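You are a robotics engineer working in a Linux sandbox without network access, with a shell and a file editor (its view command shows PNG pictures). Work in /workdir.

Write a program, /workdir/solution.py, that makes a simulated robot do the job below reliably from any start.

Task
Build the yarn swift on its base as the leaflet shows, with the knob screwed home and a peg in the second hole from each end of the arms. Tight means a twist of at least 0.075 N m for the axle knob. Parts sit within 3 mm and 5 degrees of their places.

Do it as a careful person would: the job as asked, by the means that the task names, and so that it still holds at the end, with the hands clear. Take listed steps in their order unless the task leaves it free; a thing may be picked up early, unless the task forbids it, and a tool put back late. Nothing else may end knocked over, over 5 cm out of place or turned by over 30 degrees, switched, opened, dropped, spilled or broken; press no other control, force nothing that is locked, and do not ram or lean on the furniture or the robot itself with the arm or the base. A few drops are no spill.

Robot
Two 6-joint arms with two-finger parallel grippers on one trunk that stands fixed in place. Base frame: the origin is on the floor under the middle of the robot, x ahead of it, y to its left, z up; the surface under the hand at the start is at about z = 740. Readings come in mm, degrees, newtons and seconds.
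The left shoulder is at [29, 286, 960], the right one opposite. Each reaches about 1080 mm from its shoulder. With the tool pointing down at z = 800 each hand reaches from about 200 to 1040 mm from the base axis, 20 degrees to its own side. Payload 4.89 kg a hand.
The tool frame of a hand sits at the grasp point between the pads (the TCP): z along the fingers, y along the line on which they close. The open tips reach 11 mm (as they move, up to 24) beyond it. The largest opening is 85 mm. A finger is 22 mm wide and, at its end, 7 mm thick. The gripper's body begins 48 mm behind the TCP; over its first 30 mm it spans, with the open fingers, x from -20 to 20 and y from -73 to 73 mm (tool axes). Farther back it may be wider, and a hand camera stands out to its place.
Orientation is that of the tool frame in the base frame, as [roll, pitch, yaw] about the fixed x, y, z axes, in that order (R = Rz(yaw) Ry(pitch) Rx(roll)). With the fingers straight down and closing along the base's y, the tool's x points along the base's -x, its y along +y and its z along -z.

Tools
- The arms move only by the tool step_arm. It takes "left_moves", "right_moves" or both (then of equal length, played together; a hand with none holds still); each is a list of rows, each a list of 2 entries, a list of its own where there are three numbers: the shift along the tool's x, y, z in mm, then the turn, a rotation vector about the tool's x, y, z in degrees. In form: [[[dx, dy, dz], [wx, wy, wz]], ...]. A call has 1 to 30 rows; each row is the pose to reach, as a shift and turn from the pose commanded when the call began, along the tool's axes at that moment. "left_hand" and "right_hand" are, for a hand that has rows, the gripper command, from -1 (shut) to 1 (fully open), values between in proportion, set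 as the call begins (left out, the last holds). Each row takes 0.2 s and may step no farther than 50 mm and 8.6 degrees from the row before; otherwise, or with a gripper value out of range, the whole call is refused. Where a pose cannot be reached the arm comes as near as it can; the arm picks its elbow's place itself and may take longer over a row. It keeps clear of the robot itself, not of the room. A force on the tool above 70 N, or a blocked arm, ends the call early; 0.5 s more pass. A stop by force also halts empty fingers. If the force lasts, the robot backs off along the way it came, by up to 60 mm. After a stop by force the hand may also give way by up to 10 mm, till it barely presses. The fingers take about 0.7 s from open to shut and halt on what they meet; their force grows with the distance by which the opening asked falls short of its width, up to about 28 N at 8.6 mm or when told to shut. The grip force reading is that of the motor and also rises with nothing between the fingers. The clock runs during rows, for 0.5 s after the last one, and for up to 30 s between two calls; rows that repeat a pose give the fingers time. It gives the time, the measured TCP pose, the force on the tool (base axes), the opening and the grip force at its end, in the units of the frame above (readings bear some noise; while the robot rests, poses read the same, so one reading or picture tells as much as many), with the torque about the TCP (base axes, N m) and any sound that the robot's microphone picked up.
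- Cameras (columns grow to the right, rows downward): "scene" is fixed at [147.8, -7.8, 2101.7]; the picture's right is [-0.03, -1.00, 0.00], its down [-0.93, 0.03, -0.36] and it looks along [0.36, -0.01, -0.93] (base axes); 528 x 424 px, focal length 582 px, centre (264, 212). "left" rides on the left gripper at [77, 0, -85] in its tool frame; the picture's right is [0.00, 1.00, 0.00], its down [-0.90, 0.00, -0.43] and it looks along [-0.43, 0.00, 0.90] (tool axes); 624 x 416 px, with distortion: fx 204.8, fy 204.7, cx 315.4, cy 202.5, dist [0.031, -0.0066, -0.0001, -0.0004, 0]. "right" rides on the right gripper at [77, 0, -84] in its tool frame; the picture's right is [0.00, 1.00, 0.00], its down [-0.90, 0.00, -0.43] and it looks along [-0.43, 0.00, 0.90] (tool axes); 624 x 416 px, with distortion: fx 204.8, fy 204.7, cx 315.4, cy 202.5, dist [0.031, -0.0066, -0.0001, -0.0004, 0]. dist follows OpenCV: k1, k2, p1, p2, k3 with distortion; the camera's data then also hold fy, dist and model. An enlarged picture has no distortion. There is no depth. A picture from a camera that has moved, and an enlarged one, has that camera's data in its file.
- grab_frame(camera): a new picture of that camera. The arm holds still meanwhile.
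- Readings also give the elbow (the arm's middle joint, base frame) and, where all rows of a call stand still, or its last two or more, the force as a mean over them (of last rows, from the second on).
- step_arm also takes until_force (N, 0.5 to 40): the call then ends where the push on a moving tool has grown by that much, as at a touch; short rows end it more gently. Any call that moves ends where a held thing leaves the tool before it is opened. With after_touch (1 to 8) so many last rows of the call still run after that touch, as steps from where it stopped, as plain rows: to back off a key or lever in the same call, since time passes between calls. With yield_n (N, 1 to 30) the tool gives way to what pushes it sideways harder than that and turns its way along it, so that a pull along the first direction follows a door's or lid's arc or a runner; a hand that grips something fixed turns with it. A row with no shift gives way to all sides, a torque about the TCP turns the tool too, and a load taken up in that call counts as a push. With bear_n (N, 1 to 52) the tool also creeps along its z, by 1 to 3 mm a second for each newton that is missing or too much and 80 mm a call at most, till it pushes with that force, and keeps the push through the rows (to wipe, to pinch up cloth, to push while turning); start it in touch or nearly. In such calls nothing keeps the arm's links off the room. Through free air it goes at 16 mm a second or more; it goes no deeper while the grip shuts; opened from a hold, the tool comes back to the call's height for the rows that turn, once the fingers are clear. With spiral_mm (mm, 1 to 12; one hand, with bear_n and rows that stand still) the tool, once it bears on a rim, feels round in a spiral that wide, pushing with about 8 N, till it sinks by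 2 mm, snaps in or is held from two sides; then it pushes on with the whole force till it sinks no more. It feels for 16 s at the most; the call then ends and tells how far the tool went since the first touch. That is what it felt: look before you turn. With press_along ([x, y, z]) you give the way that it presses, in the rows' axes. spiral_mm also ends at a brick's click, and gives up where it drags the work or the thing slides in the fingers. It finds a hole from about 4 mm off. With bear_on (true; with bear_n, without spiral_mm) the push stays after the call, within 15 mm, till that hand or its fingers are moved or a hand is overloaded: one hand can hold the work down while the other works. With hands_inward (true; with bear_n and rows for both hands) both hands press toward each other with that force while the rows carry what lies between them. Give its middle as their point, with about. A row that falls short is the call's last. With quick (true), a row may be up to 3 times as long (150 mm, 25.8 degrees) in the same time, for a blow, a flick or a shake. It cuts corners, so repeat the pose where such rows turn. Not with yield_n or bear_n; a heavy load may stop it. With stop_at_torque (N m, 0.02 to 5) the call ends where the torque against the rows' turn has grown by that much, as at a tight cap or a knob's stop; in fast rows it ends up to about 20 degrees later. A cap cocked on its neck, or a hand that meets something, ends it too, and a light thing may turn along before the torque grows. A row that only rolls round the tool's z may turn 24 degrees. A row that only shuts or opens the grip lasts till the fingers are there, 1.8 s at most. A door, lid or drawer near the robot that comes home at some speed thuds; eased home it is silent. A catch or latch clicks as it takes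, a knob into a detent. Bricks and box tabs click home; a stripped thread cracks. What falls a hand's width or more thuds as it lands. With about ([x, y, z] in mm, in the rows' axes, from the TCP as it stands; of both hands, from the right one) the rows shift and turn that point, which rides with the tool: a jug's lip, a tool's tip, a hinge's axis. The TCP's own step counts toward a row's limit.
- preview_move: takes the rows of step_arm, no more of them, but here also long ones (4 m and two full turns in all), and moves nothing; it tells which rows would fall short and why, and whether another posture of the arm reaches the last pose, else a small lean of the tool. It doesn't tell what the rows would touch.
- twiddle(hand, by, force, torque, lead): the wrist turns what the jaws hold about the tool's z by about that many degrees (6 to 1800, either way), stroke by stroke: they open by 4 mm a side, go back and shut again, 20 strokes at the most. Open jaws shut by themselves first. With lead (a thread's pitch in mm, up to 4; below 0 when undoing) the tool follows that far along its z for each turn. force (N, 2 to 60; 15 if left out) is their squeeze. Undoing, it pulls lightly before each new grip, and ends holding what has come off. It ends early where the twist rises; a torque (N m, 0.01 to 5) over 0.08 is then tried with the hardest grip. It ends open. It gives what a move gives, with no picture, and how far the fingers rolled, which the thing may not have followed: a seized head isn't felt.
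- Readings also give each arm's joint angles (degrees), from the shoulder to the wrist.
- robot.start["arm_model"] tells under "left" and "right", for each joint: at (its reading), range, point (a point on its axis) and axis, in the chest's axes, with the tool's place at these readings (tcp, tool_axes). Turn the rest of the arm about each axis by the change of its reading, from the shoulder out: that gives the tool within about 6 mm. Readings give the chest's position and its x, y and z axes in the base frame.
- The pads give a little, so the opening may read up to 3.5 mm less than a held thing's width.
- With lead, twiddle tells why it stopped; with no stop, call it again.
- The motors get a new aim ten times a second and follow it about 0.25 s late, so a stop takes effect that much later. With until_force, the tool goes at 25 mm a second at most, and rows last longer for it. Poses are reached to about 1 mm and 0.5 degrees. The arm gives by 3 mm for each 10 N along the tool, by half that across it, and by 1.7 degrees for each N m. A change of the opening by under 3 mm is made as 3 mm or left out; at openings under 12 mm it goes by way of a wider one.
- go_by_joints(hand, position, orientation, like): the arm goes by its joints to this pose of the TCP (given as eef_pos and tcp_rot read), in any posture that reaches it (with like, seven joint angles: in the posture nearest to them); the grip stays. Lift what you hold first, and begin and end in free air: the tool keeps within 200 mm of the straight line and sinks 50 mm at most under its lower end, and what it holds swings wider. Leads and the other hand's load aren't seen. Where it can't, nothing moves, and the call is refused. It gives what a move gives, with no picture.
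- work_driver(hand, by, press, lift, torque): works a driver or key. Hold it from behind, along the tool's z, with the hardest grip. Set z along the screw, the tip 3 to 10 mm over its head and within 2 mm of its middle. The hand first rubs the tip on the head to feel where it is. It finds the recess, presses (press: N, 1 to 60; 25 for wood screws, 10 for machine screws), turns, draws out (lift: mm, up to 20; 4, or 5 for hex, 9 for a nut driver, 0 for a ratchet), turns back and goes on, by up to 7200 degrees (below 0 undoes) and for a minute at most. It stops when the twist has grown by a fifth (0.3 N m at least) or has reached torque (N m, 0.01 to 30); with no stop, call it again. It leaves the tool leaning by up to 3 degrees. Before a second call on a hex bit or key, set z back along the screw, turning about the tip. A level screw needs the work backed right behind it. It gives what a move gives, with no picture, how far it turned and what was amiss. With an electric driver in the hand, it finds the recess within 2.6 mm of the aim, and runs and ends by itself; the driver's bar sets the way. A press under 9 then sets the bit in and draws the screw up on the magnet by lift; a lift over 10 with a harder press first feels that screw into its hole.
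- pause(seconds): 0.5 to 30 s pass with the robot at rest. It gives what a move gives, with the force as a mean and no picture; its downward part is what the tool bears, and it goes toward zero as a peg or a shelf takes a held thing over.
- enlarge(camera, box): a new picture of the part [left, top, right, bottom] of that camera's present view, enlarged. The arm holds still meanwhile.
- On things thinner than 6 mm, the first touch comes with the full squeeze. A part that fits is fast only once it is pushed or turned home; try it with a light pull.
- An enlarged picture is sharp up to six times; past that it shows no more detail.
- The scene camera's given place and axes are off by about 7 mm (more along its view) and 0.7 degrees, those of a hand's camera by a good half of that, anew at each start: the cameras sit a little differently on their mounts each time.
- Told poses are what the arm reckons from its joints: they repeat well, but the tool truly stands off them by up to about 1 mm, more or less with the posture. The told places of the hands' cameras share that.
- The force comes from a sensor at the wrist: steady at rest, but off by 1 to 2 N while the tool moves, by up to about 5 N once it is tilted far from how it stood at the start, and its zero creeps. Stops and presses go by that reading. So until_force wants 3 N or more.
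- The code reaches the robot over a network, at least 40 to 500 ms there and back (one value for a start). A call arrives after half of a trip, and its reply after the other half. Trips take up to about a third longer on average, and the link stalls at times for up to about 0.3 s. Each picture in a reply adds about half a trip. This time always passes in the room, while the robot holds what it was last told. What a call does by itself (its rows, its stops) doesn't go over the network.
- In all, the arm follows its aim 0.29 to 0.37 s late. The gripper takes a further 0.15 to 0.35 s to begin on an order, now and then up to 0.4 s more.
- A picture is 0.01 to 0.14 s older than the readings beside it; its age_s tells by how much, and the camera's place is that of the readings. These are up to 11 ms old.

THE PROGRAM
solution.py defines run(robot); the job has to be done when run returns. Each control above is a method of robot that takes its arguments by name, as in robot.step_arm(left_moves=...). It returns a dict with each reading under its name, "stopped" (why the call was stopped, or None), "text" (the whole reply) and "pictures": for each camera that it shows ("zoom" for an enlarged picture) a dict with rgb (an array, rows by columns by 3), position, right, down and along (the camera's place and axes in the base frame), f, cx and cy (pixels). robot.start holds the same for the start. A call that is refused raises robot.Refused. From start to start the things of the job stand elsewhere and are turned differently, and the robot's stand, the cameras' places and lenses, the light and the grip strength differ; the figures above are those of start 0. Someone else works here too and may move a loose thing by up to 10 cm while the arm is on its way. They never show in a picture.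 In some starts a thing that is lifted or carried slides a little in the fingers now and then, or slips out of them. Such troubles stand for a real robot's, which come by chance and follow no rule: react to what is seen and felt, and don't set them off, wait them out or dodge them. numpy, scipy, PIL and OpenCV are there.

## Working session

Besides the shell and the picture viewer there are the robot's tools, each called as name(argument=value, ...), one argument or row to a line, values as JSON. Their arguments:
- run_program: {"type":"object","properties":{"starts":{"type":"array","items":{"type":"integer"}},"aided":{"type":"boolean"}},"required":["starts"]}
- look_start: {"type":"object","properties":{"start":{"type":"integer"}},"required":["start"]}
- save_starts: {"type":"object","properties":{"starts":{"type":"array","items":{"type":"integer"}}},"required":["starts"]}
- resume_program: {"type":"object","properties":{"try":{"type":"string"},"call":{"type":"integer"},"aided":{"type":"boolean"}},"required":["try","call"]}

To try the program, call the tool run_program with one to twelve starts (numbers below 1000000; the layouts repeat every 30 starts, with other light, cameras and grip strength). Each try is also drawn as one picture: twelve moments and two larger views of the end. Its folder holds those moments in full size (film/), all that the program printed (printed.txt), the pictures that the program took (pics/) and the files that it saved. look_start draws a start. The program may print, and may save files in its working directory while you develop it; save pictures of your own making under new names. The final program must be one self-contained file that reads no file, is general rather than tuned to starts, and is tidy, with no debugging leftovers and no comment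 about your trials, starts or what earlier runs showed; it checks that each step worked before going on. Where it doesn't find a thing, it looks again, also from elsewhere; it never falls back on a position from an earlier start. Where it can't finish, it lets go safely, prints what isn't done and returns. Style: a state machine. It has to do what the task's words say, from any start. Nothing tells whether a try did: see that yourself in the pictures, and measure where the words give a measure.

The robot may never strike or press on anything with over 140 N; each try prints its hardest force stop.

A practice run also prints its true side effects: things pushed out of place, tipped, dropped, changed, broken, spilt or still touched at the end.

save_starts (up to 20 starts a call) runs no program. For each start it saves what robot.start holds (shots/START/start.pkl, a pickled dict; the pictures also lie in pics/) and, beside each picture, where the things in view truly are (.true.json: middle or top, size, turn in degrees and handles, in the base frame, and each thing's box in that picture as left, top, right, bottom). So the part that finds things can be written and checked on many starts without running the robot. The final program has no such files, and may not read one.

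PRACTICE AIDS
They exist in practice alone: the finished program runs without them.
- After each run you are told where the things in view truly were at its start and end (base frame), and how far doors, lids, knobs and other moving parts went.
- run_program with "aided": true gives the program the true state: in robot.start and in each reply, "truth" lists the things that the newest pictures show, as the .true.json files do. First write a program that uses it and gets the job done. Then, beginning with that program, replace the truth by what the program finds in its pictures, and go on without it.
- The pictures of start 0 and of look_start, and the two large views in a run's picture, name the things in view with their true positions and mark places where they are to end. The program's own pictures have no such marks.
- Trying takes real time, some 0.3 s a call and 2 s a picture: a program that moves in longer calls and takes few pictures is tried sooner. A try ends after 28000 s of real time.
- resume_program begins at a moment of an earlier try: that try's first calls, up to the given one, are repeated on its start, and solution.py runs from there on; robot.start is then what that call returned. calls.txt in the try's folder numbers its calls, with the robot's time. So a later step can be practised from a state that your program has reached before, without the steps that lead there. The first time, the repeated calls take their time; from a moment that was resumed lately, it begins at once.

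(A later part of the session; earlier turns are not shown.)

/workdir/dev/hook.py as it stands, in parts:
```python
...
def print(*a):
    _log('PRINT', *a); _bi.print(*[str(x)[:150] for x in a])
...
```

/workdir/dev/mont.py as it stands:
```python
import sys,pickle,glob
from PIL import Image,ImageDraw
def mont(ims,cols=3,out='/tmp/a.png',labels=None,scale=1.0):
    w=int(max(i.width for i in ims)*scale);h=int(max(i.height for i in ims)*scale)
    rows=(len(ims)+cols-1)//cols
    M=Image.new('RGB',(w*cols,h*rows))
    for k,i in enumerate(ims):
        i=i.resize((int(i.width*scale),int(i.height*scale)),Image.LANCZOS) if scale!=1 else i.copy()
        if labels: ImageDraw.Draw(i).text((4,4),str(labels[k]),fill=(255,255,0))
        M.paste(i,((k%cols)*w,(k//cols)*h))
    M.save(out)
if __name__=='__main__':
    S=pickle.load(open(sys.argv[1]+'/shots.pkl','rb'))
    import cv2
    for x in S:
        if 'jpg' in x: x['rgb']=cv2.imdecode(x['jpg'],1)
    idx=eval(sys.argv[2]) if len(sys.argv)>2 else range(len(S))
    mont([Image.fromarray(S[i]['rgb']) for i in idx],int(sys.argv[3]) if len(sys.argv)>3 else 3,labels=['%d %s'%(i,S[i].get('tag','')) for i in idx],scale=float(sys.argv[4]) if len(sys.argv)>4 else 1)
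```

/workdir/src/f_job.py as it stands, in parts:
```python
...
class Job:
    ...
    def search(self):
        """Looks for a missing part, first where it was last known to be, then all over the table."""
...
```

```bash
cd /workdir; grep -n "knob release" -A200 runs/016_start5/log.txt | cut -c1-230 | head -150
```

```text
93:[166 501s] == knob release right pic 56
94-[169 507s] == knob check right pic 56
95-[173 511s]   refit knob True s0.78 n212 [0.77, 0.78] [701.01  -0.72 830.38] y87.6 ax[-0.  0.] d [0.33 0.02 0.52] T[-1.   0.3  0.4] y-38.0 t0
96-[173 511s] == peg 1 remeasure right pic 58
97-[177 517s]   refit base True s0.70 n227 [0.7, 0.7, 0.21, 0.25] [701.3   -0.43 751.68] y89.1 ax[-0. -0.] d [ 0.36  0.29 -0.18] T[-0.7  0.6 -0.3] y-91.0 t0
98-[177 517s]   refit base True s0.70 n230  [701.33  -0.47 751.69] y89.1 ax[-0.  -0.1] d [ 0.03 -0.04  0.01] T[-0.7  0.5 -0.3] y-91.0 t0
99-[177 517s]   refit arm True s0.55 n760 [0.55, 0.55, 0.55, 0.55] [701.41  -0.44 810.07] y-134.9 ax[ 0.3 -0.2]v d [0.7  1.48 1.33] T[-0.6  0.6  1.1] y-45.0 t0
100-[177 517s]   refit arm True s0.56 n800  [701.44  -0.55 810.04] y-134.9 ax[ 0.8 -0.6]v d [ 0.03 -0.11 -0.03] T[-0.6  0.5  1. ] y-45.0 t0
101-[177 517s]   refit arm True s0.57 n1003 [0.57, 0.57, 0.57, 0.57] [700.99  -0.77 809.78] y135.1 ax[-0.3 -0.2] d [-0.53 -0.91  0.82] T[-1.   0.2  0.8] y-45.0 t0
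102-[177 517s]   refit arm True s0.58 n1001  [700.95  -0.77 809.85] y135.1 ax[-0.5 -0.3] d [-0.04 -0.    0.08] T[-1.   0.2  0.9] y-45.0 t0
103-[177 517s] == peg 1 choose right pic 60
104-[177 517s] == peg 1 inspect right pic 60
105-[181 526s]   refit peg True s0.79 n225 [0.79, 0.79] [ 772.63 -237.04  806.62] y13.2 ax[-0.1 -0. ] d [-1.11 -0.49 -0.73] T[-0.4 -0.  -0.4] y-81.0 t0
106-[181 526s]   plan right peg [ 772.63 -237.04  806.62] y13.2 ax[-0.1 -0. ] grip 1
107-[181 526s] == peg 1 grasp right pic 62
108-[183 530s]   refit peg True s0.82 n115  [ 772.86 -236.98  806.47] y13.2 ax[ 0. -0.] d [ 0.23  0.06 -0.15] T[-0.1  0.  -0.5] y-81.0 t0
109-[184 534s]   . step_arm {'until_force': 7} [771.2, -235.1, 862.3] F [-1.6, -1.4, -0.2] T [0.17, -0.23, 0.11] op 31.6  
110-[188 540s]   hold s0.75/0.74 [16.55 -0.26 54.06] d [-0.12 -0.26  0.5 ] [ 0.09 -0.22 -0.03] alt [-0.14 -0.26  0.59] [ 0.1  -0.25 -0.04] T[-0.2 -0.2 -0.6] y-81.0 t0
111-[188 540s] == peg 1 align right pic 64
112-[192 547s]   refit arm True s0.60 n422  [701.44  -1.38 808.7 ] y-134.9 ax[ 0.2 -0.1]v d [ 0.   -0.83 -1.34] T[-0.6 -0.4 -0.3] y-45.0 t0
113-[194 549s]   hold s0.67/0.68 [16.89 -0.29 54.89] d [ 0.34 -0.03  0.83] [-0.06 -0.19  0.02] alt [ 0.25 -0.03  1.1 ] [-0.09 -0.2   0.03] T[-0.  -0.4 -0.9] y-14.0 t0
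114-[195 552s]   settle x1 goal [790.9   89.99 936.25] miss [ 0.3   0.11 -0.25] [ 0.02 -0.19  0.17] slack/roll [89.7   5.73]
115-[195 552s] == peg 1 insert right pic 67
116-[196 554s]   . step_arm {'until_force': 5} [791.3, 90.2, 909.8] F [1.1, 0.1, 1.9] T [0.04, 0.16, 0.03] op 13.6  
117-[196 554s] == peg 1 release right pic 67
118-[199 560s] == peg 1 check right pic 67
119-[203 564s]   refit peg True s0.78 n229 [0.79, 0.78] [792.96  90.81 857.79] y-7.1 ax[-0.1 -0.1] d [-0.25  0.11 -0.08] T[-1.  -0.2 -0.2] y-12.0 t0
120-[203 564s] == peg 2 choose right pic 69
121-[203 564s] == peg 2 inspect right pic 69
122-[207 571s]   refit peg True s0.78 n225 [0.78, 0.78] [ 794.53 -373.1   807.42] y-3.4 ax[-0.1 -0. ] d [ 0.07 -0.71 -1.55] T[-0.5 -0.1  0.4] y-81.0 t0
123-[207 571s]   plan right peg [ 794.53 -373.1   807.42] y-3.4 ax[-0.1 -0. ] grip 0
124-[207 571s] == peg 2 grasp right pic 71
125-[209 573s]   refit peg True s0.78 n113  [ 794.66 -373.22  807.32] y-3.4 ax[-0.1 -0.2] d [ 0.13 -0.12 -0.11] T[-0.3 -0.2  0.3] y-81.0 t0
126-[210 577s]   . step_arm {'until_force': 7} [794.8, -373.2, 861.8] F [-0.5, 0.3, 0.2] T [-0.03, -0.08, 0.01] op 30.4  
127-[214 583s]   hold s0.76/0.77 [ 0.35 -0.25 54.94] d [ 0.02 -0.25  0.36] [ 0.19 -0.2   0.  ] alt [-0.17 -0.25  0.71] [ 0.2  -0.14 -0.  ] T[-0.  -0.5 -0.2] y-81.0 t0
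128-[214 583s] == peg 2 align right pic 73
129-[218 591s]   refit arm True s0.62 n499  [700.76  -0.71 809.74] y135.2 ax[ 0.2 -0.2] d [-0.19  0.06 -0.12] T[-1.2  0.3  0.7] y-45.0 t0
130-[220 593s]   hold s0.72/0.72 [ 0.43 -0.23 55.06] d [0.08 0.02 0.12] [-0.09  0.06 -0.  ] alt [0.02 0.03 0.26] [-0.12  0.1  -0.  ] T[-0.8  0.6 -0.7] y-78.0 t0
131-[221 596s]   settle x1 goal [793.46 -91.95 934.26] miss [-0.06 -0.25 -0.46] [ 0.17 -0.17 -0.11] slack/roll [92.77  1.34]
132-[221 596s] == peg 2 insert right pic 76
133-[222 598s]   . step_arm {'until_force': 5} [793.5, -92.6, 908.4] F [-0.2, -0.6, 1.2] T [-0.1, -0.17, 0.01] op 13.9  
134-[222 598s] == peg 2 release right pic 76
135-[225 604s] == peg 2 check right pic 76
136-[229 608s]   refit peg True s0.79 n226 [0.79, 0.79] [792.91 -92.46 858.14] y-0.0 ax[-0.1 -0. ] d [-0.09 -0.14 -0.06] T[-1.1 -0.5  0.1] y-78.0 t0
137-[229 608s] == peg 3 choose right pic 78
138-[229 608s] == peg 3 inspect right pic 78
139-[233 613s]   refit peg True s0.78 n226 [0.79, 0.78] [ 787.18 -327.67  807.57] y0.1 ax[-0.1 -0. ] d [-0.27 -0.4  -0.72] T[-0.8  0.3  0.6] y-81.0 t0
140-[233 613s]   plan right peg [ 787.18 -327.67  807.57] y0.1 ax[-0.1 -0. ] grip 0
141-[233 613s] == peg 3 grasp right pic 80
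142-[235 616s]   refit peg True s0.80 n113  [ 787.25 -327.57  807.44] y0.1 ax[-0.2 -0. ] d [ 0.07  0.11 -0.13] T[-0.8  0.4  0.4] y-81.0 t0
143-[236 620s]   . step_arm {'until_force': 7} [787.6, -327.4, 861.7] F [-0.4, -0.1, 0.4] T [0.03, -0.08, 0.01] op 30.4  
144-[240 626s]   hold s0.77/0.77 [ 0.29 -0.3  54.77] d [ 0.05 -0.3   0.51] [-0.06 -0.18 -0.  ] alt [-0.2  -0.29  1.  ] [-0.06 -0.1   0.  ] T[-1.3  0.6  0.2] y-81.0 t0
145-[240 626s] == peg 3 align right pic 82
146-[244 634s]   refit arm True s0.69 n499  [701.14  -0.89 809.52] y135.1 ax[-0.3  0. ] d [ 0.38 -0.19 -0.21] T[-0.9  0.1  0.5] y-45.0 t0
147-[246 637s]   hold s0.74/0.75 [ 0.64 -0.31 55.33] d [ 0.36 -0.01  0.56] [-0.15 -0.    0.  ] alt [0.04 0.   1.2 ] [-0.18  0.12 -0.  ] T[-0.5 -0.7  0.3] y-24.0 t0
148-[247 639s]   settle x1 goal [609.73  91.52 934.38] miss [-0.13  0.18 -0.08] [ 0.18 -0.14 -0.09] slack/roll [142.84   1.51]
149-[247 639s] == peg 3 insert right pic 85
150-[248 642s]   . step_arm {'until_force': 5} [609.7, 91.9, 908.5] F [-0.9, 0.3, 3.3] T [-0.05, -0.08, 0.02] op 13.6  
151-[248 642s] == peg 3 release right pic 85
152-[251 647s] == peg 3 check right pic 85
153-[255 652s]   refit peg True s0.79 n226 [0.78, 0.79] [609.84  91.11 858.35] y0.5 ax[-0.  -0.1] d [0.74 0.19 0.3 ] T[-0.2  0.1  0.4] y-23.0 t0
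154-[255 652s] == peg 4 choose right pic 87
155-[255 652s] == peg 4 inspect right pic 87
156-[259 658s]   refit peg True s0.79 n226 [0.8, 0.79] [ 779.77 -282.37  807.08] y4.5 ax[-0.1 -0. ] d [-1.44 -0.29  0.19] T[-1.2  0.6  0.1] y-81.0 t0
157-[259 658s]   plan right peg [ 779.77 -282.37  807.08] y4.5 ax[-0.1 -0. ] grip 0
158-[259 658s] == peg 4 grasp right pic 89
159-[261 660s]   refit peg True s0.78 n113  [ 780.27 -282.38  806.96] y4.5 ax[-0.1 -0.1] d [ 0.5  -0.01 -0.11] T[-0.7  0.6 -0. ] y-81.0 t0
160-[262 664s]   . step_arm {'until_force': 7} [780.4, -282.3, 861.6] F [-0.9, 0.2, -0.1] T [-0.04, -0.13, 0.01] op 30.4  
161-[266 670s]   hold s0.75/0.76 [ 0.35 -0.19 55.08] d [ 0.03 -0.19  0.34] [ 0.27 -0.13  0.  ] alt [-0.15 -0.17  0.69] [ 0.28 -0.07 -0.  ] T[-0.9 -0.  -0.8] y-81.0 t0
162-[266 670s] == peg 4 align right pic 91
163-[270 676s]   refit arm True s0.59 n372  [700.99  -0.69 810.21] y-134.7 ax[0.2 0.1]v d [-0.45  0.69  1.51] T[-1.   0.3  1.2] y-45.0 t0
164-[272 679s]   hold s0.72/0.73 [ 0.47 -0.25 55.19] d [ 0.12 -0.06  0.11] [-0.05  0.07  0.  ] alt [ 0.05 -0.06  0.25] [-0.05  0.1  -0.  ] T[-0.4 -0.4 -0.2] y-55.0 t0
165-[275 685s]   settle x3 goal [609.81 -92.63 934.82] miss [ 0.09 -0.07 -0.02] [ 0.15 -0.14 -0.1 ] slack/roll [249.44  -4.78]
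166-[275 685s] == peg 4 insert right pic 94
167-[276 687s]   . step_arm {'until_force': 5} [609.9, -92.9, 908.3] F [-1.0, -0.1, 0.8] T [-0.1, -0.07, 0.01] op 13.6  
168-[276 687s] == peg 4 release right pic 94
169-[279 693s] == peg 4 check right pic 94
170-[283 698s]   refit peg True s0.80 n224 [0.8, 0.8] [609.17 -92.66 858.16] y0.2 ax[-0.1 -0. ] d [-0.3   0.37 -0.48] T[-0.8  0.3  0.2] y-56.0 t0
171-[283 698s] == yarn rest 1 choose right pic 96
172-[283 698s] == yarn rest 1 inspect right pic 96
173-[287 706s]   refit rest True s0.74 n374 [0.74, 0.74] [ 635.9  -288.52  755.56] y4.0 ax[-0.  0.] d [-0.69 -0.25 -1.98] T[-1.1  0.5  0.6] y-81.0 t0
174-[287 706s]   plan right rest [ 635.9  -288.52  755.56] y4.0 ax[-0.  0.] grip 2
175-[287 706s] == yarn rest 1 grasp right pic 98
176-[289 710s]   refit rest True s0.64 n171  [ 636.59 -288.39  755.55] y4.0 ax[-0.  0.] d [ 0.69  0.13 -0.01] T[-0.4  0.6  0.5] y-81.0 t0
177-[290 714s]   . step_arm {'until_force': 7} [647.6, -289.2, 775.8] F [-1.9, 1.5, -0.4] T [-0.16, -0.17, 0.15] op 56.3  
178-[294 721s]   hold s0.78/0.79 [-5.04 -0.12 22.62] d [ 0.25 -0.12  0.27] [ 0.    0.02 -0.  ] alt [ 0.43 -0.12 -0.27] [-0.   -2.19 -0.01] T[-1.2 -0.2  0.6] y-81.0 t0
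179-[294 721s] == yarn rest 1 align right pic 100
180-[298 730s]   refit peg False s0.00 n0  [792.71  91.06 857.79] y-6.9 ax[-0.1 -0.1] d [0. 0. 0.] T[-1.3 -0.9 -0.2] y-11.0 t0
181-[298 730s] == yarn rest 1 remeasure right pic 102
182-[302 739s]   refit base True s0.69 n232 [0.69, 0.68, 0.39, 0.19] [701.51  -0.37 751.65] y89.2 ax[-0.1 -0.1] d [ 0.18  0.1  -0.04] T[-0.5  0.6 -0.4] y-91.0 t0
183-[302 739s]   refit base True s0.69 n231  [701.51  -0.38 751.64] y89.2 ax[-0.1 -0.1] d [ 0.   -0.01 -0.01] T[-0.5  0.6 -0.4] y-91.0 t0
184-[302 739s]   refit arm True s0.56 n560 [0.56, 0.56, 0.56, 0.56] [701.34   0.   810.43] y-134.8 ax[ 0.5 -0. ]v d [0.17 0.6  0.27] T[-0.7  0.   1.4] y45.0 t180
185-[302 739s]   refit arm True s0.57 n608  [701.37  -0.06 810.41] y-134.8 ax[ 0.8 -0.3]v d [ 0.02 -0.06 -0.02] T[-0.6 -0.1  1.4] y45.0 t180
186-[302 739s]   refit arm True s0.59 n823 [0.59, 0.59, 0.59, 0.59] [701.22  -0.62 809.64] y134.9 ax[-0.5 -0.3] d [-0.11  0.18  0.17] T[-0.8  0.4  0.6] y-45.0 t0
187-[302 739s]   refit arm True s0.59 n827  [701.2   -0.62 809.69] y134.9 ax[-0.6 -0.4] d [-0.02 -0.    0.05] T[-0.8  0.4  0.7] y-45.0 t0
188-[302 739s] == yarn rest 1 align right pic 104
189-[306 751s]   refit peg False s0.00 n0  [793.35  90.69 857.74] y-7.2 ax[-0.1 -0.1] d [0. 0. 0.] T[-0.7 -1.3 -0.3] y-11.0 t0
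190-[306 751s] == yarn rest 1 remeasure right pic 106
191-[310 760s]   refit base True s0.69 n233 [0.69, 0.69, 0.36, 0.19] [701.33  -0.35 751.81] y89.2 ax[-0.1 -0.1] d [-0.19  0.03  0.17] T[-0.7  0.7 -0.2] y-91.0 t0
192-[310 760s]   refit base True s0.69 n232  [701.32  -0.33 751.85] y89.2 ax[-0.1 -0.1] d [-0.01  0.01  0.04] T[-0.7  0.7 -0.2] y-91.0 t0
193-[310 760s]   refit arm True s0.58 n615 [0.58, 0.56, 0.56, 0.56] [701.23   0.02 810.42] y-134.8 ax[ 1.  -0.6]v d [ 0.06  0.04 -0.2 ] T[-0.8  0.   1.4] y45.0 t180
194-[310 760s]   refit arm True s0.59 n622  [701.27   0.03 810.39] y-134.8 ax[ 1.1 -0.8]v d [ 0.04  0.01 -0.03] T[-0.7  0.   1.4] y45.0 t180
195-[310 760s]   refit arm True s0.59 n836 [0.59, 0.59, 0.59, 0.59] [701.02  -0.38 809.72] y135.0 ax[-0.5 -0.2] d [ 0.02  0.21 -0.18] T[-1.  -0.4  0.7] y45.0 t180
196-[310 760s]   refit arm True s0.59 n834  [700.98  -0.37 809.76] y134.9 ax[-0.6 -0.3] d [-0.04  0.01  0.04] T[-1.  -0.4  0.8] y45.0 t180
197-[310 760s] == yarn rest 1 align right pic 108
198-[314 772s]   refit peg False s0.00 n0  [793.15  90.74 857.95] y-7.2 ax[-0.1 -0.1] d [0. 0. 0.] T[-0.8 -1.3 -0.1] y-11.0 t0
199-[314 772s] == yarn rest 1 remeasure right pic 110
200-[318 782s]   refit base True s0.68 n234 [0.68, 0.68, 0.34, 0.22] [701.43  -0.48 751.69] y89.2 ax[-0.2 -0.1] d [ 0.11 -0.15 -0.16] T[-0.6  0.5 -0.3] y-91.0 t0
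201-[318 782s]   refit base True s0.69 n233  [701.43  -0.49 751.66] y89.2 ax[-0.2 -0.1] d [ 0.   -0.01 -0.03] T[-0.6  0.5 -0.3] y-91.0 t0
202-[318 782s]   refit arm True s0.58 n626 [0.58, 0.56, 0.56, 0.56] [701.32  -0.13 810.37] y-134.8 ax[ 1.3 -0.9]v d [-0.06 -0.    0.17] T[-0.7 -0.1  1.4] y45.0 t180
203-[318 782s]   refit arm True s0.58 n625  [701.3   -0.14 810.37] y-134.8 ax[ 1.4 -1. ]v d [-0.01 -0.02  0.  ] T[-0.7 -0.1  1.4] y45.0 t180
204-[318 782s]   refit arm True s0.59 n827 [0.59, 0.59, 0.59, 0.59] [701.04  -0.59 809.73] y134.9 ax[-0.7 -0.4] d [-0.06 -0.07  0.16] T[-1.   0.4  0.7] y-45.0 t0
205-[318 782s]   refit arm True s0.59 n829  [701.04  -0.59 809.74] y134.9 ax[-0.7 -0.4] d [0.   0.   0.01] T[-1.   0.4  0.7] y-45.0 t0
206-[318 782s] == yarn rest 1 align right pic 112
207-[322 794s]   refit peg False s0.00 n0  [793.27  90.58 857.76] y-7.2 ax[-0.1 -0.1] d [0. 0. 0.] T[-0.7 -1.4 -0.2] y-11.0 t0
208-[322 794s] == yarn rest 1 remeasure right pic 114
209-[326 804s]   refit base True s0.70 n231 [0.7, 0.69, 0.38, 0.18] [701.5   -0.43 751.71] y89.2 ax[-0.2 -0.1] d [0.06 0.06 0.05] T[-0.5  0.6 -0.3] y-91.0 t0
210-[326 804s]   refit base True s0.70 n231  [701.5   -0.44 751.71] y89.2 ax[-0.2 -0.1] d [ 0. -0.  0.] T[-0.5  0.6 -0.3] y-91.0 t0
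211-[326 804s]   refit arm True s0.58 n626 [0.58, 0.57, 0.57, 0.57] [701.45   0.   810.25] y-134.8 ax[ 1.5 -1.2]v d [ 0.08  0.09 -0.17] T[-0.5  0.   1.3] y45.0 t180
212-[326 804s]   refit arm True s0.58 n625  [701.45  -0.   810.22] y-134.8 ax[ 1.5 -1.2]v d [ 0.   -0.01 -0.04] T[-0.5 -0.   1.2] y45.0 t180
213-[326 804s]   refit arm True s0.59 n826 [0.59, 0.59, 0.59, 0.59] [701.22  -0.64 809.93] y134.9 ax[-0.7 -0.5] d [ 0.11 -0.1   0.14] T[-0.8  0.4  0.9] y-45.0 t0
214-[326 804s]   refit arm True s0.59 n826  [701.22  -0.64 809.94] y134.9 ax[-0.7 -0.5] d [-0.   -0.    0.01] T[-0.8  0.4  0.9] y-45.0 t0
215-[326 804s] == yarn rest 1 align right pic 116
216-[330 816s]   refit peg False s0.00 n0  [793.33  90.64 857.82] y-7.2 ax[-0.1 -0.1] d [0. 0. 0.] T[-0.7 -1.4 -0.2] y-11.0 t0
217-[330 816s] == yarn rest 1 remeasure right pic 118
218-[334 826s]   refit base True s0.70 n232 [0.69, 0.7, 0.4, 0.18] [701.65  -0.46 751.49] y89.2 ax[-0. -0.] d [ 0.15 -0.02 -0.23] T[-0.3  0.5 -0.5] y-91.0 t0
219-[334 826s]   refit base True s0.70 n234  [701.65  -0.5  751.48] y89.2 ax[-0.  -0.1] d [-0.   -0.04 -0.  ] T[-0.4  0.5 -0.5] y-91.0 t0
220-[334 826s]   refit arm True s0.58 n624 [0.58, 0.56, 0.56, 0.56] [701.43  -0.36 809.57] y-134.8 ax[ 1.7 -1.3]v d [-0.18 -0.3  -0.41] T[-0.6 -0.4  0.6] y45.0 t180
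221-[334 826s]   refit arm True s0.58 n623  [701.41  -0.38 809.53] y-134.8 ax[ 1.7 -1.3]v d [-0.01 -0.02 -0.04] T[-0.6 -0.4  0.5] y45.0 t180
222-[334 826s]   refit arm True s0.60 n829 [0.6, 0.6, 0.6, 0.6] [701.35  -0.61 809.76] y134.9 ax[-0.7 -0.4] d [-0.01  0.09  0.05] T[-0.6  0.4  0.8] y-45.0 t0
223-[334 826s]   refit arm True s0.60 n833  [701.33  -0.58 809.75] y134.9 ax[-0.7 -0.3] d [-0.02  0.03 -0.01] T[-0.7  0.4  0.7] y-45.0 t0
224-[334 826s] == yarn rest 1 align right pic 120
225-[338 838s]   refit peg False s0.00 n0  [793.47  90.58 857.59] y-7.2 ax[-0.1 -0.1] d [0. 0. 0.] T[-0.5 -1.4 -0.4] y-11.0 t0
226-[338 838s] == yarn rest 1 remeasure right pic 122
227-[342 848s]   refit base True s0.69 n231 [0.69, 0.69, 0.39, 0.19] [701.51  -0.32 751.57] y89.2 ax[-0.  -0.1] d [-0.13  0.18  0.08] T[-0.5  0.7 -0.4] y-91.0 t0
228-[342 848s]   refit base True s0.69 n233  [701.51  -0.33 751.57] y89.2 ax[-0.1 -0.1] d [ 0.   -0.01  0.  ] T[-0.5  0.7 -0.4] y-91.0 t0
229-[342 848s]   refit arm True s0.58 n623 [0.58, 0.56, 0.56, 0.56] [701.46   0.04 810.24] y-134.8 ax[ 1.6 -1.2]v d [0.18 0.25 0.62] T[-0.5  0.   1.2] y45.0 t180
230-[342 848s]   refit arm True s0.58 n623  [701.45   0.05 810.29] y-134.8 ax[ 1.5 -1.1]v d [-0.    0.01  0.05] T[-0.5  0.   1.3] y45.0 t180
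231-[342 848s]   refit arm True s0.60 n825 [0.6, 0.6, 0.6, 0.6] [701.2   -0.54 809.83] y134.9 ax[-0.7 -0.4] d [ 0.   -0.13  0.  ] T[-0.8  0.5  0.8] y-45.0 t0
232-[342 848s]   refit arm True s0.60 n826  [701.2   -0.54 809.84] y134.9 ax[-0.7 -0.5] d [ 0. -0.  0.] T[-0.8  0.5  0.8] y-45.0 t0
233-[342 848s] == yarn rest 1 align right pic 124
234-[346 860s]   refit peg False s0.00 n0  [793.34  90.74 857.67] y-7.2 ax[-0.1 -0.1] d [0. 0. 0.] T[-0.7 -1.3 -0.3] y-11.0 t0
235-[346 860s] == yarn rest 1 remeasure right pic 126
236-[350 870s]   refit base True s0.69 n232 [0.68, 0.69, 0.39, 0.2] [701.49  -0.31 751.41] y89.1 ax[-0. -0.] d [-0.03  0.02 -0.16] T[-0.5  0.7 -0.6] y-91.0 t0
237-[350 870s]   refit base True s0.69 n231  [701.49  -0.31 751.43] y89.2 ax[-0.  -0.1] d [-0.   -0.01  0.02] T[-0.5  0.7 -0.6] y-91.0 t0
238-[350 870s]   refit arm True s0.59 n626 [0.59, 0.57, 0.57, 0.57] [701.35  -0.1  809.86] y-134.8 ax[ 1.6 -1.1]v d [-0.08 -0.17 -0.28] T[-0.7 -0.1  0.9] y45.0 t180
239-[350 870s]   refit arm True s0.58 n625  [701.35  -0.1  809.82] y-134.8 ax[ 1.6 -1.2]v d [ 0.    0.   -0.04] T[-0.7 -0.1  0.8] y45.0 t180
240-[350 870s]   refit arm True s0.59 n828 [0.59, 0.59, 0.59, 0.59] [701.09  -0.38 809.54] y134.9 ax[-0.7 -0.4] d [-0.08  0.15 -0.15] T[-0.9 -0.4  0.5] y45.0 t180
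241-[350 870s]   refit arm True s0.59 n831  [701.1   -0.36 809.49] y134.9 ax[-0.7 -0.3] d [ 0.01  0.02 -0.05] T[-0.9 -0.4  0.5] y45.0 t180
242-[350 870s] == yarn rest 1 align right pic 128
```

```bash
cd /workdir && python dev/mont.py runs/016_start5 "[98,99,100,101]" 2 0.8 && grep -n "yarn rest" -A0 runs/016_start13/log.txt | grep == | awk '{print $1,$2,$6,$7,$8,$10}' | tr '\n' ';' | cut -c1-1800
```

```text
199:[326 780s] 1 choose right 107;200:[327 786s] 1 inspect left 107;203:[332 797s] 1 grasp left 109;207:[339 814s] 1 align left 111;211:[346 826s] 1 insert left 114;213:[347 832s] 1 release left 114;214:[350 837s] 1 check left 114;216:[354 845s] 2 choose left 116;217:[355 852s] 2 inspect right 116;220:[359 858s] 2 grasp right 118;224:[366 873s] 2 align right 120;228:[373 884s] 2 insert right 123;230:[374 890s] 2 release right 123;231:[377 895s] 2 check right 123;233:[381 903s] 3 choose right 125;234:[381 903s] 3 inspect right 125;237:[385 912s] 3 grasp right 127;239:[387 919s] 3 inspect right 128;241:[391 924s] 3 search right 130;243:[395 929s] 3 choose right 132;244:[395 929s] 3 inspect right 132;247:[399 937s] 3 grasp right 134;251:[406 951s] 3 align right 136;255:[414 965s] 3 insert right 139;257:[415 971s] 3 release right 139;258:[418 976s] 3 check right 139;260:[422 984s] 4 choose right 141;261:[422 984s] 4 inspect right 141;264:[426 995s] 4 grasp right 143;268:[433 1012s] 4 align right 145;271:[434 1016s] 4 recover right 145;272:[435 1018s] 4 search right 145;274:[439 1023s] 4 choose right 147;275:[439 1023s] 4 inspect right 147;278:[443 1033s] 4 grasp right 149;282:[450 1049s] 4 align right 151;284:[454 1054s] 4 remeasure right 153;291:[458 1061s] 4 align right 155;293:[462 1071s] 4 remeasure right 157;300:[466 1079s] 4 align right 159;302:[470 1088s] 4 remeasure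 right 161;309:[474 1096s] 4 align right 163;311:[478 1105s] 4 remeasure right 165;318:[482 1112s] 4 align right 167;320:[486 1122s] 4 remeasure right 169;327:[490 1129s] 4 align right 171;329:[494 1139s] 4 remeasure right 173;336:[498 1147s] 4 align right 175;338:[502 1156s] 4 remeasure right 177;345:[506 1164s] 4 align right 179;347:[510 1173s] 4 remeasure right 181;354:[514 1180s] 4 align right 183;356
```

View /tmp/a.png

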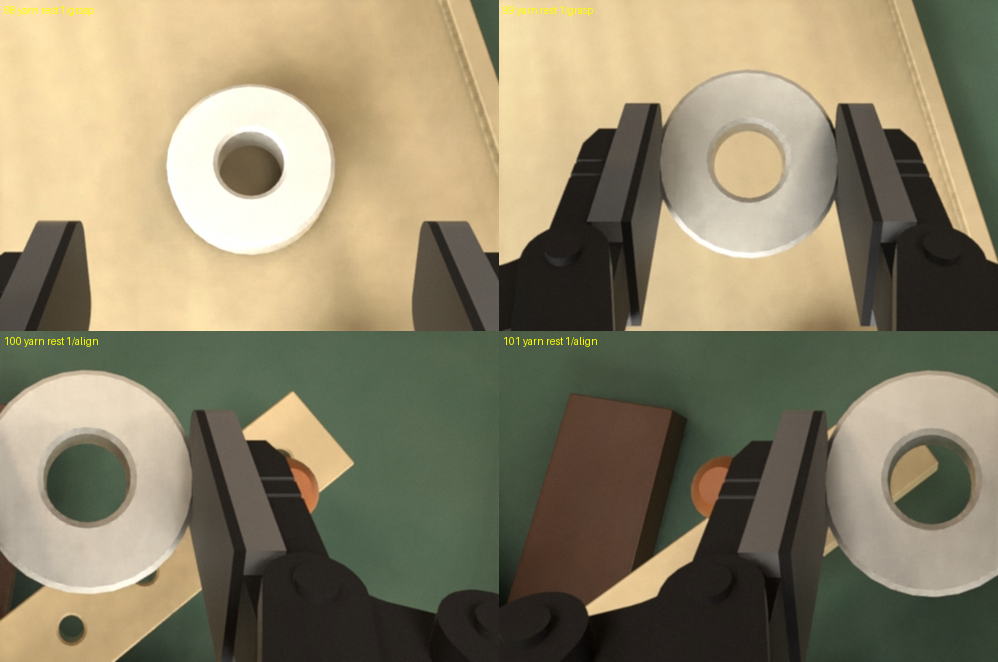

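```bash
cd /workdir && grep -n "== hub grasp" -A32 runs/016_start13/log.txt | cut -c1-200 | head -42; sed -n 207,215p runs/016_start13/log.txt | cut -c1-200;  sed -n 237,246p runs/016_start13/log.txt | cut -c1-200; sed -n 266,277p runs/016_start13/log.txt | cut -c1-200
```

```text
26:[59 122s] == hub grasp left pic 24
27-[61 128s]   refit hub True s0.80 n217  [ 664.43 -233.35  763.59] y4.0 ax[ 0.1 -0.2] d [-0.64  0.47 -0.15] T[ 0.4  0.6 -1.4] y79.0 t0
28-[62 132s]   . step_arm {'until_force': 7} [664.2, -233.8, 780.0] F [0.1, 0.5, 0.7] T [-0.07, 0.0, 0.02] op 66.4  
29-[66 138s]   hold s0.81/0.81 [-0.15 -1.15 16.18] d [-0.38 -1.15 -0.32] [-0.1  -0.16  0.  ] alt [-0.4  -1.15 -0.35] [-0.15 -0.27  0.01] T[ 0.5 -0.1 -2.1] y79.0 t0
30-[66 138s] == hub align left pic 26
31-[70 144s]   refit base True s0.65 n574  [802.86 100.27 750.28] y89.8 ax[-0.  -0.3] d [ 0.56  0.32 -0.15] T[ 0.9  0.3 -1.7] y-90.0 t0
32-[72 146s]   hold s0.73/0.73 [-0.11 -1.14 16.14] d [ 0.04  0.01 -0.05] [-0.02  0.02  0.  ] alt [ 0.02  0.   -0.01] [-0.01  0.04  0.  ] T[ 0.1 -0.4 -1.1] y105.0 t0
33-[75 152s]   settle x3 goal [803.09 101.18 867.91] miss [-0.09  0.32  0.29] [ 0.1  -0.06  0.14] slack/roll [104.31   5.34]
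34-[75 152s] == hub insert left pic 29
35-[76 154s]   . step_arm {'until_force': 5} [803.2, 101.0, 851.2] F [-0.7, -0.3, 1.6] T [0.01, -0.03, 0.0] op 47.6 stopped in row 7 (left hand): the force on the tool changed  
36-[78 160s]   . step_arm {'until_force': 5} [803.4, 101.3, 851.2] F [-0.5, 0.5, 1.5] T [-0.11, 0.0, 0.01] op 47.6 stopped in row 3 (left hand): the force on the tool changed  
37-[80 165s]   . step_arm {'until_force': 5} [803.5, 101.6, 851.3] F [-1.0, 0.3, 1.6] T [-0.1, -0.07, 0.0] op 47.6 stopped in row 3 (left hand): the force on the tool changed  
38-[81 171s] PRINT hub: the part catches 55 mm over its seat
39-[81 171s] == hub recover left pic 29
40-[83 175s] == hub align left pic 29
41-[87 180s]   refit base True s0.67 n575  [803.3  101.35 750.19] y89.8 ax[-0.1 -0.3] d [ 0.43  1.08 -0.09] T[ 0.3  0.4 -1.8] y-90.0 t0
42-[89 182s]   hold s0.74/0.75 [-0.1  -1.12 16.07] d [ 0.01  0.02 -0.07] [ 0.01  0.15 -0.  ] alt [ 0.04  0.03 -0.08] [-0.03  0.25 -0.  ] T[-0.2 -0.5 -1.2] y105.0 t0
43-[90 184s]   settle x1 goal [803.46 102.24 867.74] miss [ 0.14  0.16 -0.34] [ 0.18 -0.14  0.05] slack/roll [105.16   5.49]
44-[90 184s] == hub insert left pic 32
45-[91 186s]   . step_arm {'until_force': 5} [803.7, 102.1, 851.3] F [-0.4, -0.2, 1.9] T [0.03, 0.01, 0.01] op 47.6 stopped in row 6 (left hand): the force on the tool changed  
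46-[93 194s]   . step_arm {'until_force': 5} [803.7, 102.7, 796.2] F [-0.7, 0.0, 1.3] T [-0.02, -0.11, 0.01] op 47.6 stopped in row 16 (left hand): the force on the tool changed 
47-[93 194s] == hub release left pic 32
48-[96 200s] == hub check left pic 32
49-[100 204s]   refit hub True s0.72 n408 [0.71, 0.72] [803.72 102.41 780.12] y90.8 ax[-0. -0.] d [0.51 1.39 0.43] T[ 0.7 -0.6 -0.9] y106.0 t0
50-[100 204s] == lower arm choose left pic 34
51-[100 204s] == lower arm inspect left pic 34
52-[104 210s]   refit arm True s0.66 n837 [0.66, 0.66, 0.63, 0.63, 0.43, 0.24] [804.61 437.72 756.92] y5.2 ax[-0. -0.] d [-0.29 -0.27  0.02] T[-0.4 -0.3 -1.1] y5.0 t0
53-[104 210s]   plan left arm [804.61 437.72 756.92] y5.2 ax[-0. -0.] grip 0
54-[104 210s] == lower arm grasp left pic 36
55-[106 213s]   refit arm True s0.63 n267  [804.88 437.39 756.79] y5.2 ax[-0.  -0.1] d [ 0.26 -0.34 -0.13] T[-0.1 -0.6 -1.2] y5.0 t0
56-[107 216s]   . step_arm {'until_force': 7} [844.7, 441.5, 774.5] F [-0.1, 0.8, 0.2] T [-0.11, -0.01, 0.0] op 49.6  
57-[111 222s]   hold s0.61/0.62 [39.91 -0.98 18.07] d [-0.31 -0.98  0.57] [-0.01 -0.38 -0.05] alt [-0.61 -0.98  1.22] [ 0.01 -0.88 -0.05] T[ 1.1 -1.  -2.1] y5.0 t0
58-[111 222s] == lower arm align left pic 38
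[339 814s] == yarn rest 1 align left pic 111
[343 822s]   refit peg True s0.81 n230  [900.02 189.97 856.58] y-0.2 ax[ 0.  -0.3] d [ 1.   -0.89 -0.58] T[ 1.  -0.  -1.4] y-36.0 t0
[345 824s]   hold s0.79/0.80 [ 5.53 -1.12 21.25] d [ 0.07 -0.   -0.06] [-0.02  0.07  0.02] alt [ 0.53 -0.02 -0.7 ] [ 0.01  0.23 -0.01] T[ 0.8 -0.3 -2.2] y-109.0 t0
[346 826s]   settle x1 goal [890.44 186.16 943.06] miss [-0.04  0.24 -0.56] [ 0.04 -0.3  -0.  ] slack/roll [153.9  -31.48]
[346 826s] == yarn rest 1 insert left pic 114
[347 832s]   . step_arm {'until_force': 5} [890.4, 186.5, 840.1] F [-0.2, 0.2, 3.6] T [0.0, 0.01, 0.07] op 36.8  
[347 832s] == yarn rest 1 release left pic 114
[350 837s] == yarn rest 1 check left pic 114
[354 845s]   refit rest True s0.76 n278 [0.76, 0.76] [899.6  189.16 824.3 ] y-0.3 ax[-0.  0.] d [-0.42 -0.96 -0.28] T[ 0.6 -0.8 -1.7] y-110.0 t0
[385 912s] == yarn rest 3 grasp right pic 127
[387 919s]   refit rest False s0.24 n160  [ 809.39 -244.77  753.41] y1.7 ax[-0.  0.] d [2.56 1.44 0.08] T[  4.4 -66.8  -1.6] y-86.0 t0
[387 919s] == yarn rest 3 inspect right pic 128
[391 924s]   refit rest False s0.03 n375 [0.03, 0.03] [ 806.27 -247.65  755.03] y1.7 ax[ 0. -0.] d [-0.55 -1.45  1.7 ] T[  1.3 -69.7   0. ] y-86.0 t0
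[391 924s] == yarn rest 3 search right pic 130
[395 929s]   stock ['rest'] rest [ 719.32 -241.07  755.32] y1.1 ax[-0.  0.]
[395 929s] == yarn rest 3 choose right pic 132
[395 929s] == yarn rest 3 inspect right pic 132
[399 937s]   refit rest True s0.76 n375 [0.75, 0.76] [ 718.93 -241.04  753.8 ] y1.7 ax[-0.  0.] d [-0.39  0.03 -1.52] T[-1.1 -0.  -1.2] y85.0 t0
[399 937s]   plan right rest [ 718.93 -241.04  753.8 ] y1.7 ax[-0.  0.] grip 3
[429 1006s]   . step_arm {'until_force': 7} [795.2, -180.8, 773.5] F [-0.2, -0.3, -0.1] T [0.07, -0.04, 0.01] op 56.0  
[433 1012s]   hold s0.80/0.80 [ 5.56  0.53 21.66] d [-0.07  0.53 -0.18] [ 0.03 -0.03 -0.03] alt [ 0.12  0.53 -0.46] [ 0.07  0.02 -0.07] T[-0.2 -0.4 -1.2] y-87.0 t0
[433 1012s] == yarn rest 4 align right pic 145
[434 1016s]   . step_arm {} [726.1, -27.7, 958.9] F [-0.3, -0.6, -0.7] T [0.16, -0.14, 0.0] op 8.0 stopped in row 7 (right hand): the held thing left the tool; ['heard: thud']
[434 1016s] PRINT yarn rest 4: the right hand was stopped: stopped in row 7 (right hand): the held thing left the tool; the commanded pose is now the measured one
[434 1016s] == yarn rest 4 recover right pic 145
[435 1018s] == yarn rest 4 search right pic 145
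[439 1023s]   stock ['rest'] rest [755.92 -72.02 746.43] y0.0 ax[-0.  0.]
[439 1023s] == yarn rest 4 choose right pic 147
[439 1023s] == yarn rest 4 inspect right pic 147
[443 1033s]   refit rest True s0.80 n375 [0.8, 0.8] [755.81 -72.27 745.72] y-0.4 ax[-0.  0.] d [-0.11 -0.25 -0.71] T[-0.2 -0.3 -1.3] y-76.0 t0
[443 1033s]   plan right rest [755.81 -72.27 745.72] y-0.4 ax[-0.  0.] grip 2
```

```bash
cd /workdir && cat > dev/st.py <<'E'
import re,sys,numpy as np,collections
np.set_printoptions(precision=2,suppress=True)
for d in sys.argv[1:]:
    S=collections.defaultdict(list); st=None
    for l in open(d+'/log.txt'):
        m=re.search(r'== (.*) (\w+) (left|right) pic',l)
        if m: step,st,h=m.groups(); continue
        if 'calibrate True' in l: print(d, l.split(']',3)[-1].strip()[-75:])
        m=re.search(r'(refit (\w+) True|hold s).* T\[([^\]]*)\]',l)
        if m:
            T=np.array(m.group(3).split(),float)
            if np.abs(T).max()<4: S[h,('hold' if m.group(1).startswith('hold') else st)].append(T)
    for h in ('left','right'):
        print('  ',h,' | '.join('%s n%d %s'%(k,len(S[h,k]),np.mean(S[h,k],0)) for k in ('hold','grasp','align','check','inspect','remeasure') if S[h,k]))
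E
python dev/st.py runs/016* runs/015*
```

```text
runs/016_start1 y89.8 ax[-0.1 -0. ] [ 1.78 -0.99  0.42] [-0.1  -0.45  0.3 ]
runs/016_start1 y89.8 ax[-0.1 -0.1] [-1.54 -2.39 -3.35] [ 0.05 -0.27 -0.31]
   left hold n6 [ 0.47  0.58 -0.68] | grasp n3 [ 0.03  0.7  -0.3 ] | align n4 [ 1.12  0.62 -0.72] | check n3 [ 1.5   0.47 -0.13] | inspect n3 [ 0.4   0.77 -0.3 ]
   right hold n13 [-0.45  0.04 -0.39] | grasp n7 [-0.43  0.19 -0.09] | align n6 [-0.18 -0.03  0.1 ] | check n6 [-0.4   0.02  0.  ] | inspect n7 [-0.57  0.29 -0.01] | remeasure n90 [ 0.2   0.44 -0.24]
runs/016_start13 y89.9 ax[-0.1 -0.2] [ 2.15  1.38 -0.36] [-0.38 -0.    0.37]
runs/016_start13 y90.1 ax[0. 0.] [1.27 0.22 5.32] [ 0.03  0.04 -0.06]
   left hold n15 [ 0.55 -0.49 -1.78] | grasp n7 [ 0.29 -0.09 -1.56] | align n9 [ 0.4   0.03 -1.72] | check n7 [ 0.46 -0.1  -1.19] | inspect n7 [ 0.47  0.03 -1.46] | remeasure n6 [-0.07  0.33 -1.5 ]
   right hold n13 [-0.12 -0.05 -1.52] | grasp n8 [-0.24 -0.05 -1.3 ] | align n5 [-0.14 -0.16 -1.22] | check n5 [-0.24  0.12 -1.2 ] | inspect n9 [-0.6  -0.22 -1.29] | remeasure n78 [-0.1   0.47 -1.71]
runs/016_start5 y89.7 ax[0.1 0. ] [-2.72  2.02 -4.71] [-0.3  -0.01 -0.07]
runs/016_start5 y90.1 ax[-0. -0.] [-2.21  1.69 -1.92] [ 0.11  0.07 -0.08]
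   left hold n6 [ 0.63 -0.63 -0.33] | grasp n3 [ 1.  -0.8  0.3] | align n4 [ 0.58 -0.97 -0.1 ] | check n3 [ 0.87 -1.53 -0.13] | inspect n3 [ 1.2  -1.    0.23]
   right hold n13 [-0.61 -0.05 -0.15] | grasp n7 [-0.61  0.29  0.24] | align n6 [-0.9   0.12  0.33] | check n6 [-0.88  0.02  0.25] | inspect n7 [-0.76  0.23  0.37] | remeasure n90 [-0.65  0.18  0.43]
runs/015_start0 y90.0 ax[ 0.  -0.1] [-1.1  -0.17 -7.83] [-0.11 -0.34  0.36]
runs/015_start0 y90.1 ax[ 0.1 -0.2] [ 3.04 -2.   -6.83] [-0.54 -0.04  0.29]
   left hold n3 [ 0.6   0.53 -0.6 ] | grasp n2 [ 0.35  0.3  -0.45] | align n1 [ 0.7  1.  -0.8] | check n1 [ 0.5  0.8 -0.6] | inspect n2 [ 0.6   0.55 -0.35]
   right hold n2 [-1.8  -0.1  -0.65] | grasp n1 [-1.1 -0.2 -0.1] | align n1 [-0.3  0.2 -1. ] | check n1 [-1.1  0.2 -0.3] | inspect n1 [-0.5 -0.7  0.2]
runs/015_start13 y89.9 ax[-0.1 -0.2] [ 2.37  0.95 -0.35] [-0.44 -0.05  0.39]
runs/015_start13 y90.0 ax[0.1 0. ] [1.47 0.41 5.31] [ 0.05 -0.02 -0.02]
   left hold n3 [ 0.17 -0.33 -1.8 ] | grasp n2 [ 0.3  0.1 -1.6] | align n1 [ 0.1  0.1 -2. ] | check n1 [-0.2  0.1 -1.5] | inspect n2 [ 0.7   0.1  -1.45]
   right 
runs/015_start5 y89.7 ax[ 0.  -0.1] [-2.98  2.35 -4.75] [-0.22  0.04 -0.03]
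runs/015_start5 y90.1 ax[-0. -0.] [-2.14  1.66 -1.85] [ 0.11  0.05 -0.07]
   left hold n6 [ 0.72 -0.7  -0.4 ] | grasp n3 [ 1.   -0.93  0.1 ] | align n4 [ 0.75 -0.68 -0.15] | check n3 [ 0.9  -1.03  0.1 ] | inspect n3 [ 1.2  -1.03  0.17]
   right hold n5 [ 0.1  -0.06 -0.86] | grasp n3 [-0.73  0.2   0.23] | align n2 [-0.7  0.2 -0.3] | check n2 [-0.85 -0.3   0.35] | inspect n3 [-0.57 -0.07  0.37]
```

```bash
cd /workdir && grep -h "twiddle" runs/016*/log.txt | cut -c1-420; grep -h -A1 "peg 1 remeasure" runs/016*/log.txt | cut -c1-200; grep -h "force on the tool changed" runs/016_start{1,5}/log.txt | cut -c1-150
```

```text
[174 397s]   . twiddle {'hand': 'right', 'by': 1080, 'force': 15, 'torque': 0.12, 'lead': 1.25} [653.3, -49.6, 854.4] F [-0.2, -0.9, 1.4] T [0.11, -0.05, -0.03] op 48.0  ['fingers rolled: 1050.0', 'strokes: 7']
[175 463s]   . twiddle {'hand': 'right', 'by': 1080, 'force': 15, 'torque': 0.12, 'lead': 1.25} [652.8, -50.1, 853.2] F [-0.1, -0.8, 1.1] T [0.1, 0.0, -0.02] op 47.7  ['fingers rolled: 900.0', 'strokes: 6']
[176 500s]   . twiddle {'hand': 'right', 'by': 1080, 'force': 15, 'torque': 0.12, 'lead': 1.25} [652.5, -50.0, 853.2] F [-0.5, -0.4, 0.8] T [0.05, -0.05, -0.01] op 48.0 the twist at the wrist rose to the torque asked for ['fingers rolled: 206.0', 'strokes: 4']
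[193 442s]   . twiddle {'hand': 'left', 'by': 1080, 'force': 15, 'torque': 0.12, 'lead': 1.25} [802.8, 102.2, 849.9] F [0.0, -0.2, -0.3] T [0.03, -0.01, 0.01] op 47.6  ['fingers rolled: 1050.0', 'strokes: 7']
[194 507s]   . twiddle {'hand': 'left', 'by': 1080, 'force': 15, 'torque': 0.12, 'lead': 1.25} [802.9, 102.8, 846.0] F [-0.1, 0.7, -0.4] T [-0.11, -0.01, 0.0] op 47.6  ['fingers rolled: 900.0', 'strokes: 6']
[195 544s]   . twiddle {'hand': 'left', 'by': 1080, 'force': 15, 'torque': 0.12, 'lead': 1.25} [802.2, 102.9, 845.6] F [-0.6, 0.9, -0.3] T [-0.14, -0.09, 0.01] op 47.2 the twist at the wrist rose to the torque asked for ['fingers rolled: 202.0', 'strokes: 4']
[164 399s]   . twiddle {'hand': 'right', 'by': 1080, 'force': 15, 'torque': 0.12, 'lead': 1.25} [701.9, -0.7, 854.3] F [-0.8, -0.2, 0.0] T [0.03, -0.12, 0.01] op 48.1  ['fingers rolled: 1050.0', 'strokes: 7']
[165 465s]   . twiddle {'hand': 'right', 'by': 1080, 'force': 15, 'torque': 0.12, 'lead': 1.25} [701.6, -0.4, 851.9] F [-0.4, -0.3, -0.3] T [0.04, -0.07, 0.01] op 48.1  ['fingers rolled: 900.0', 'strokes: 6']
[166 501s]   . twiddle {'hand': 'right', 'by': 1080, 'force': 15, 'torque': 0.12, 'lead': 1.25} [701.2, -0.6, 851.1] F [-0.4, -0.6, 0.3] T [0.09, -0.07, 0.0] op 47.6 the twist at the wrist rose to the torque asked for ['fingers rolled: 202.0', 'strokes: 4']
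[183 509s] == peg 1 remeasure right pic 65
[187 514s]   refit base True s0.70 n221 [0.18, 0.7, 0.13, 0.29] [652.37 -49.29 751.11] y79.2 ax[-0.  -0.1] d [ 0.4   0.46 -0.47] T[ 0.4  0.7 -0.9] y-101.0 t0
--
[202 552s] == peg 1 remeasure left pic 65
[206 557s]   refit base True s0.71 n263 [0.71, 0.14, 0.71, 0.22] [803.25 103.47 750.13] y85.5 ax[ 0.  -0.3] d [0.21 1.35 0.08] T[ 0.2  0.5 -1.9] y-94.0 t0
--
[173 511s] == peg 1 remeasure right pic 58
[177 517s]   refit base True s0.70 n227 [0.7, 0.7, 0.21, 0.25] [701.3   -0.43 751.68] y89.1 ax[-0. -0.] d [ 0.36  0.29 -0.18] T[-0.7  0.6 -0.3] y-91.0 t0
[49 108s]   . step_arm {'until_force': 5} [610.9, -49.2, 767.6] F [-1.4, 0.6, -0.5] T [-0.07, -0.38, 0.02] op 45.0 stopped in row 26 (left hand): the 
[51 114s]   . step_arm {'until_force': 5} [611.4, -48.9, 767.5] F [-0.8, 0.3, 0.4] T [-0.14, -0.35, -0.06] op 45.0 stopped in row 2 (left hand): the f
[120 240s]   . step_arm {'until_force': 5} [681.4, -78.3, 826.0] F [-1.1, 1.6, 0.7] T [-0.21, -0.12, 0.01] op 31.9 stopped in row 11 (left hand): the 
[146 282s]   . step_arm {'until_force': 5} [682.2, -19.9, 827.5] F [-0.4, 1.2, 1.1] T [-0.07, -0.05, -0.02] op 31.9 stopped in row 11 (left hand): the
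[173 329s]   . step_arm {'until_force': 5} [652.0, -50.3, 855.9] F [-0.2, -1.0, 1.7] T [0.14, -0.02, -0.01] op 31.6 stopped in row 4 (right hand): the
[49 114s]   . step_arm {'until_force': 5} [744.8, -0.5, 768.2] F [-1.7, 0.4, 1.0] T [0.04, -0.26, 0.03] op 44.7 stopped in row 26 (left hand): the for
[104 223s]   . step_arm {'until_force': 5} [731.5, -29.3, 826.0] F [-0.7, -0.2, 0.4] T [-0.02, -0.07, 0.02] op 31.9 stopped in row 11 (left hand): the
[132 272s]   . step_arm {'until_force': 5} [731.2, 28.1, 835.6] F [0.1, 0.2, -1.8] T [0.02, -0.04, -0.01] op 31.9 stopped in row 10 (left hand): the f
[134 278s]   . step_arm {'until_force': 5} [730.1, 27.1, 827.1] F [-0.3, 0.6, 0.0] T [0.03, -0.11, 0.0] op 31.9 stopped in row 4 (left hand): the forc
[163 332s]   . step_arm {'until_force': 5} [701.0, -0.7, 857.7] F [-0.9, -0.6, 1.2] T [0.05, -0.08, 0.0] op 31.6 stopped in row 4 (right hand): the fo
[409 1043s]   . step_arm {'until_force': 4} [762.8, -102.1, 822.6] F [2.8, 0.2, 2.5] T [-0.16, 0.48, 0.13] op 37.7 stopped in row 3 (right hand): the 
```

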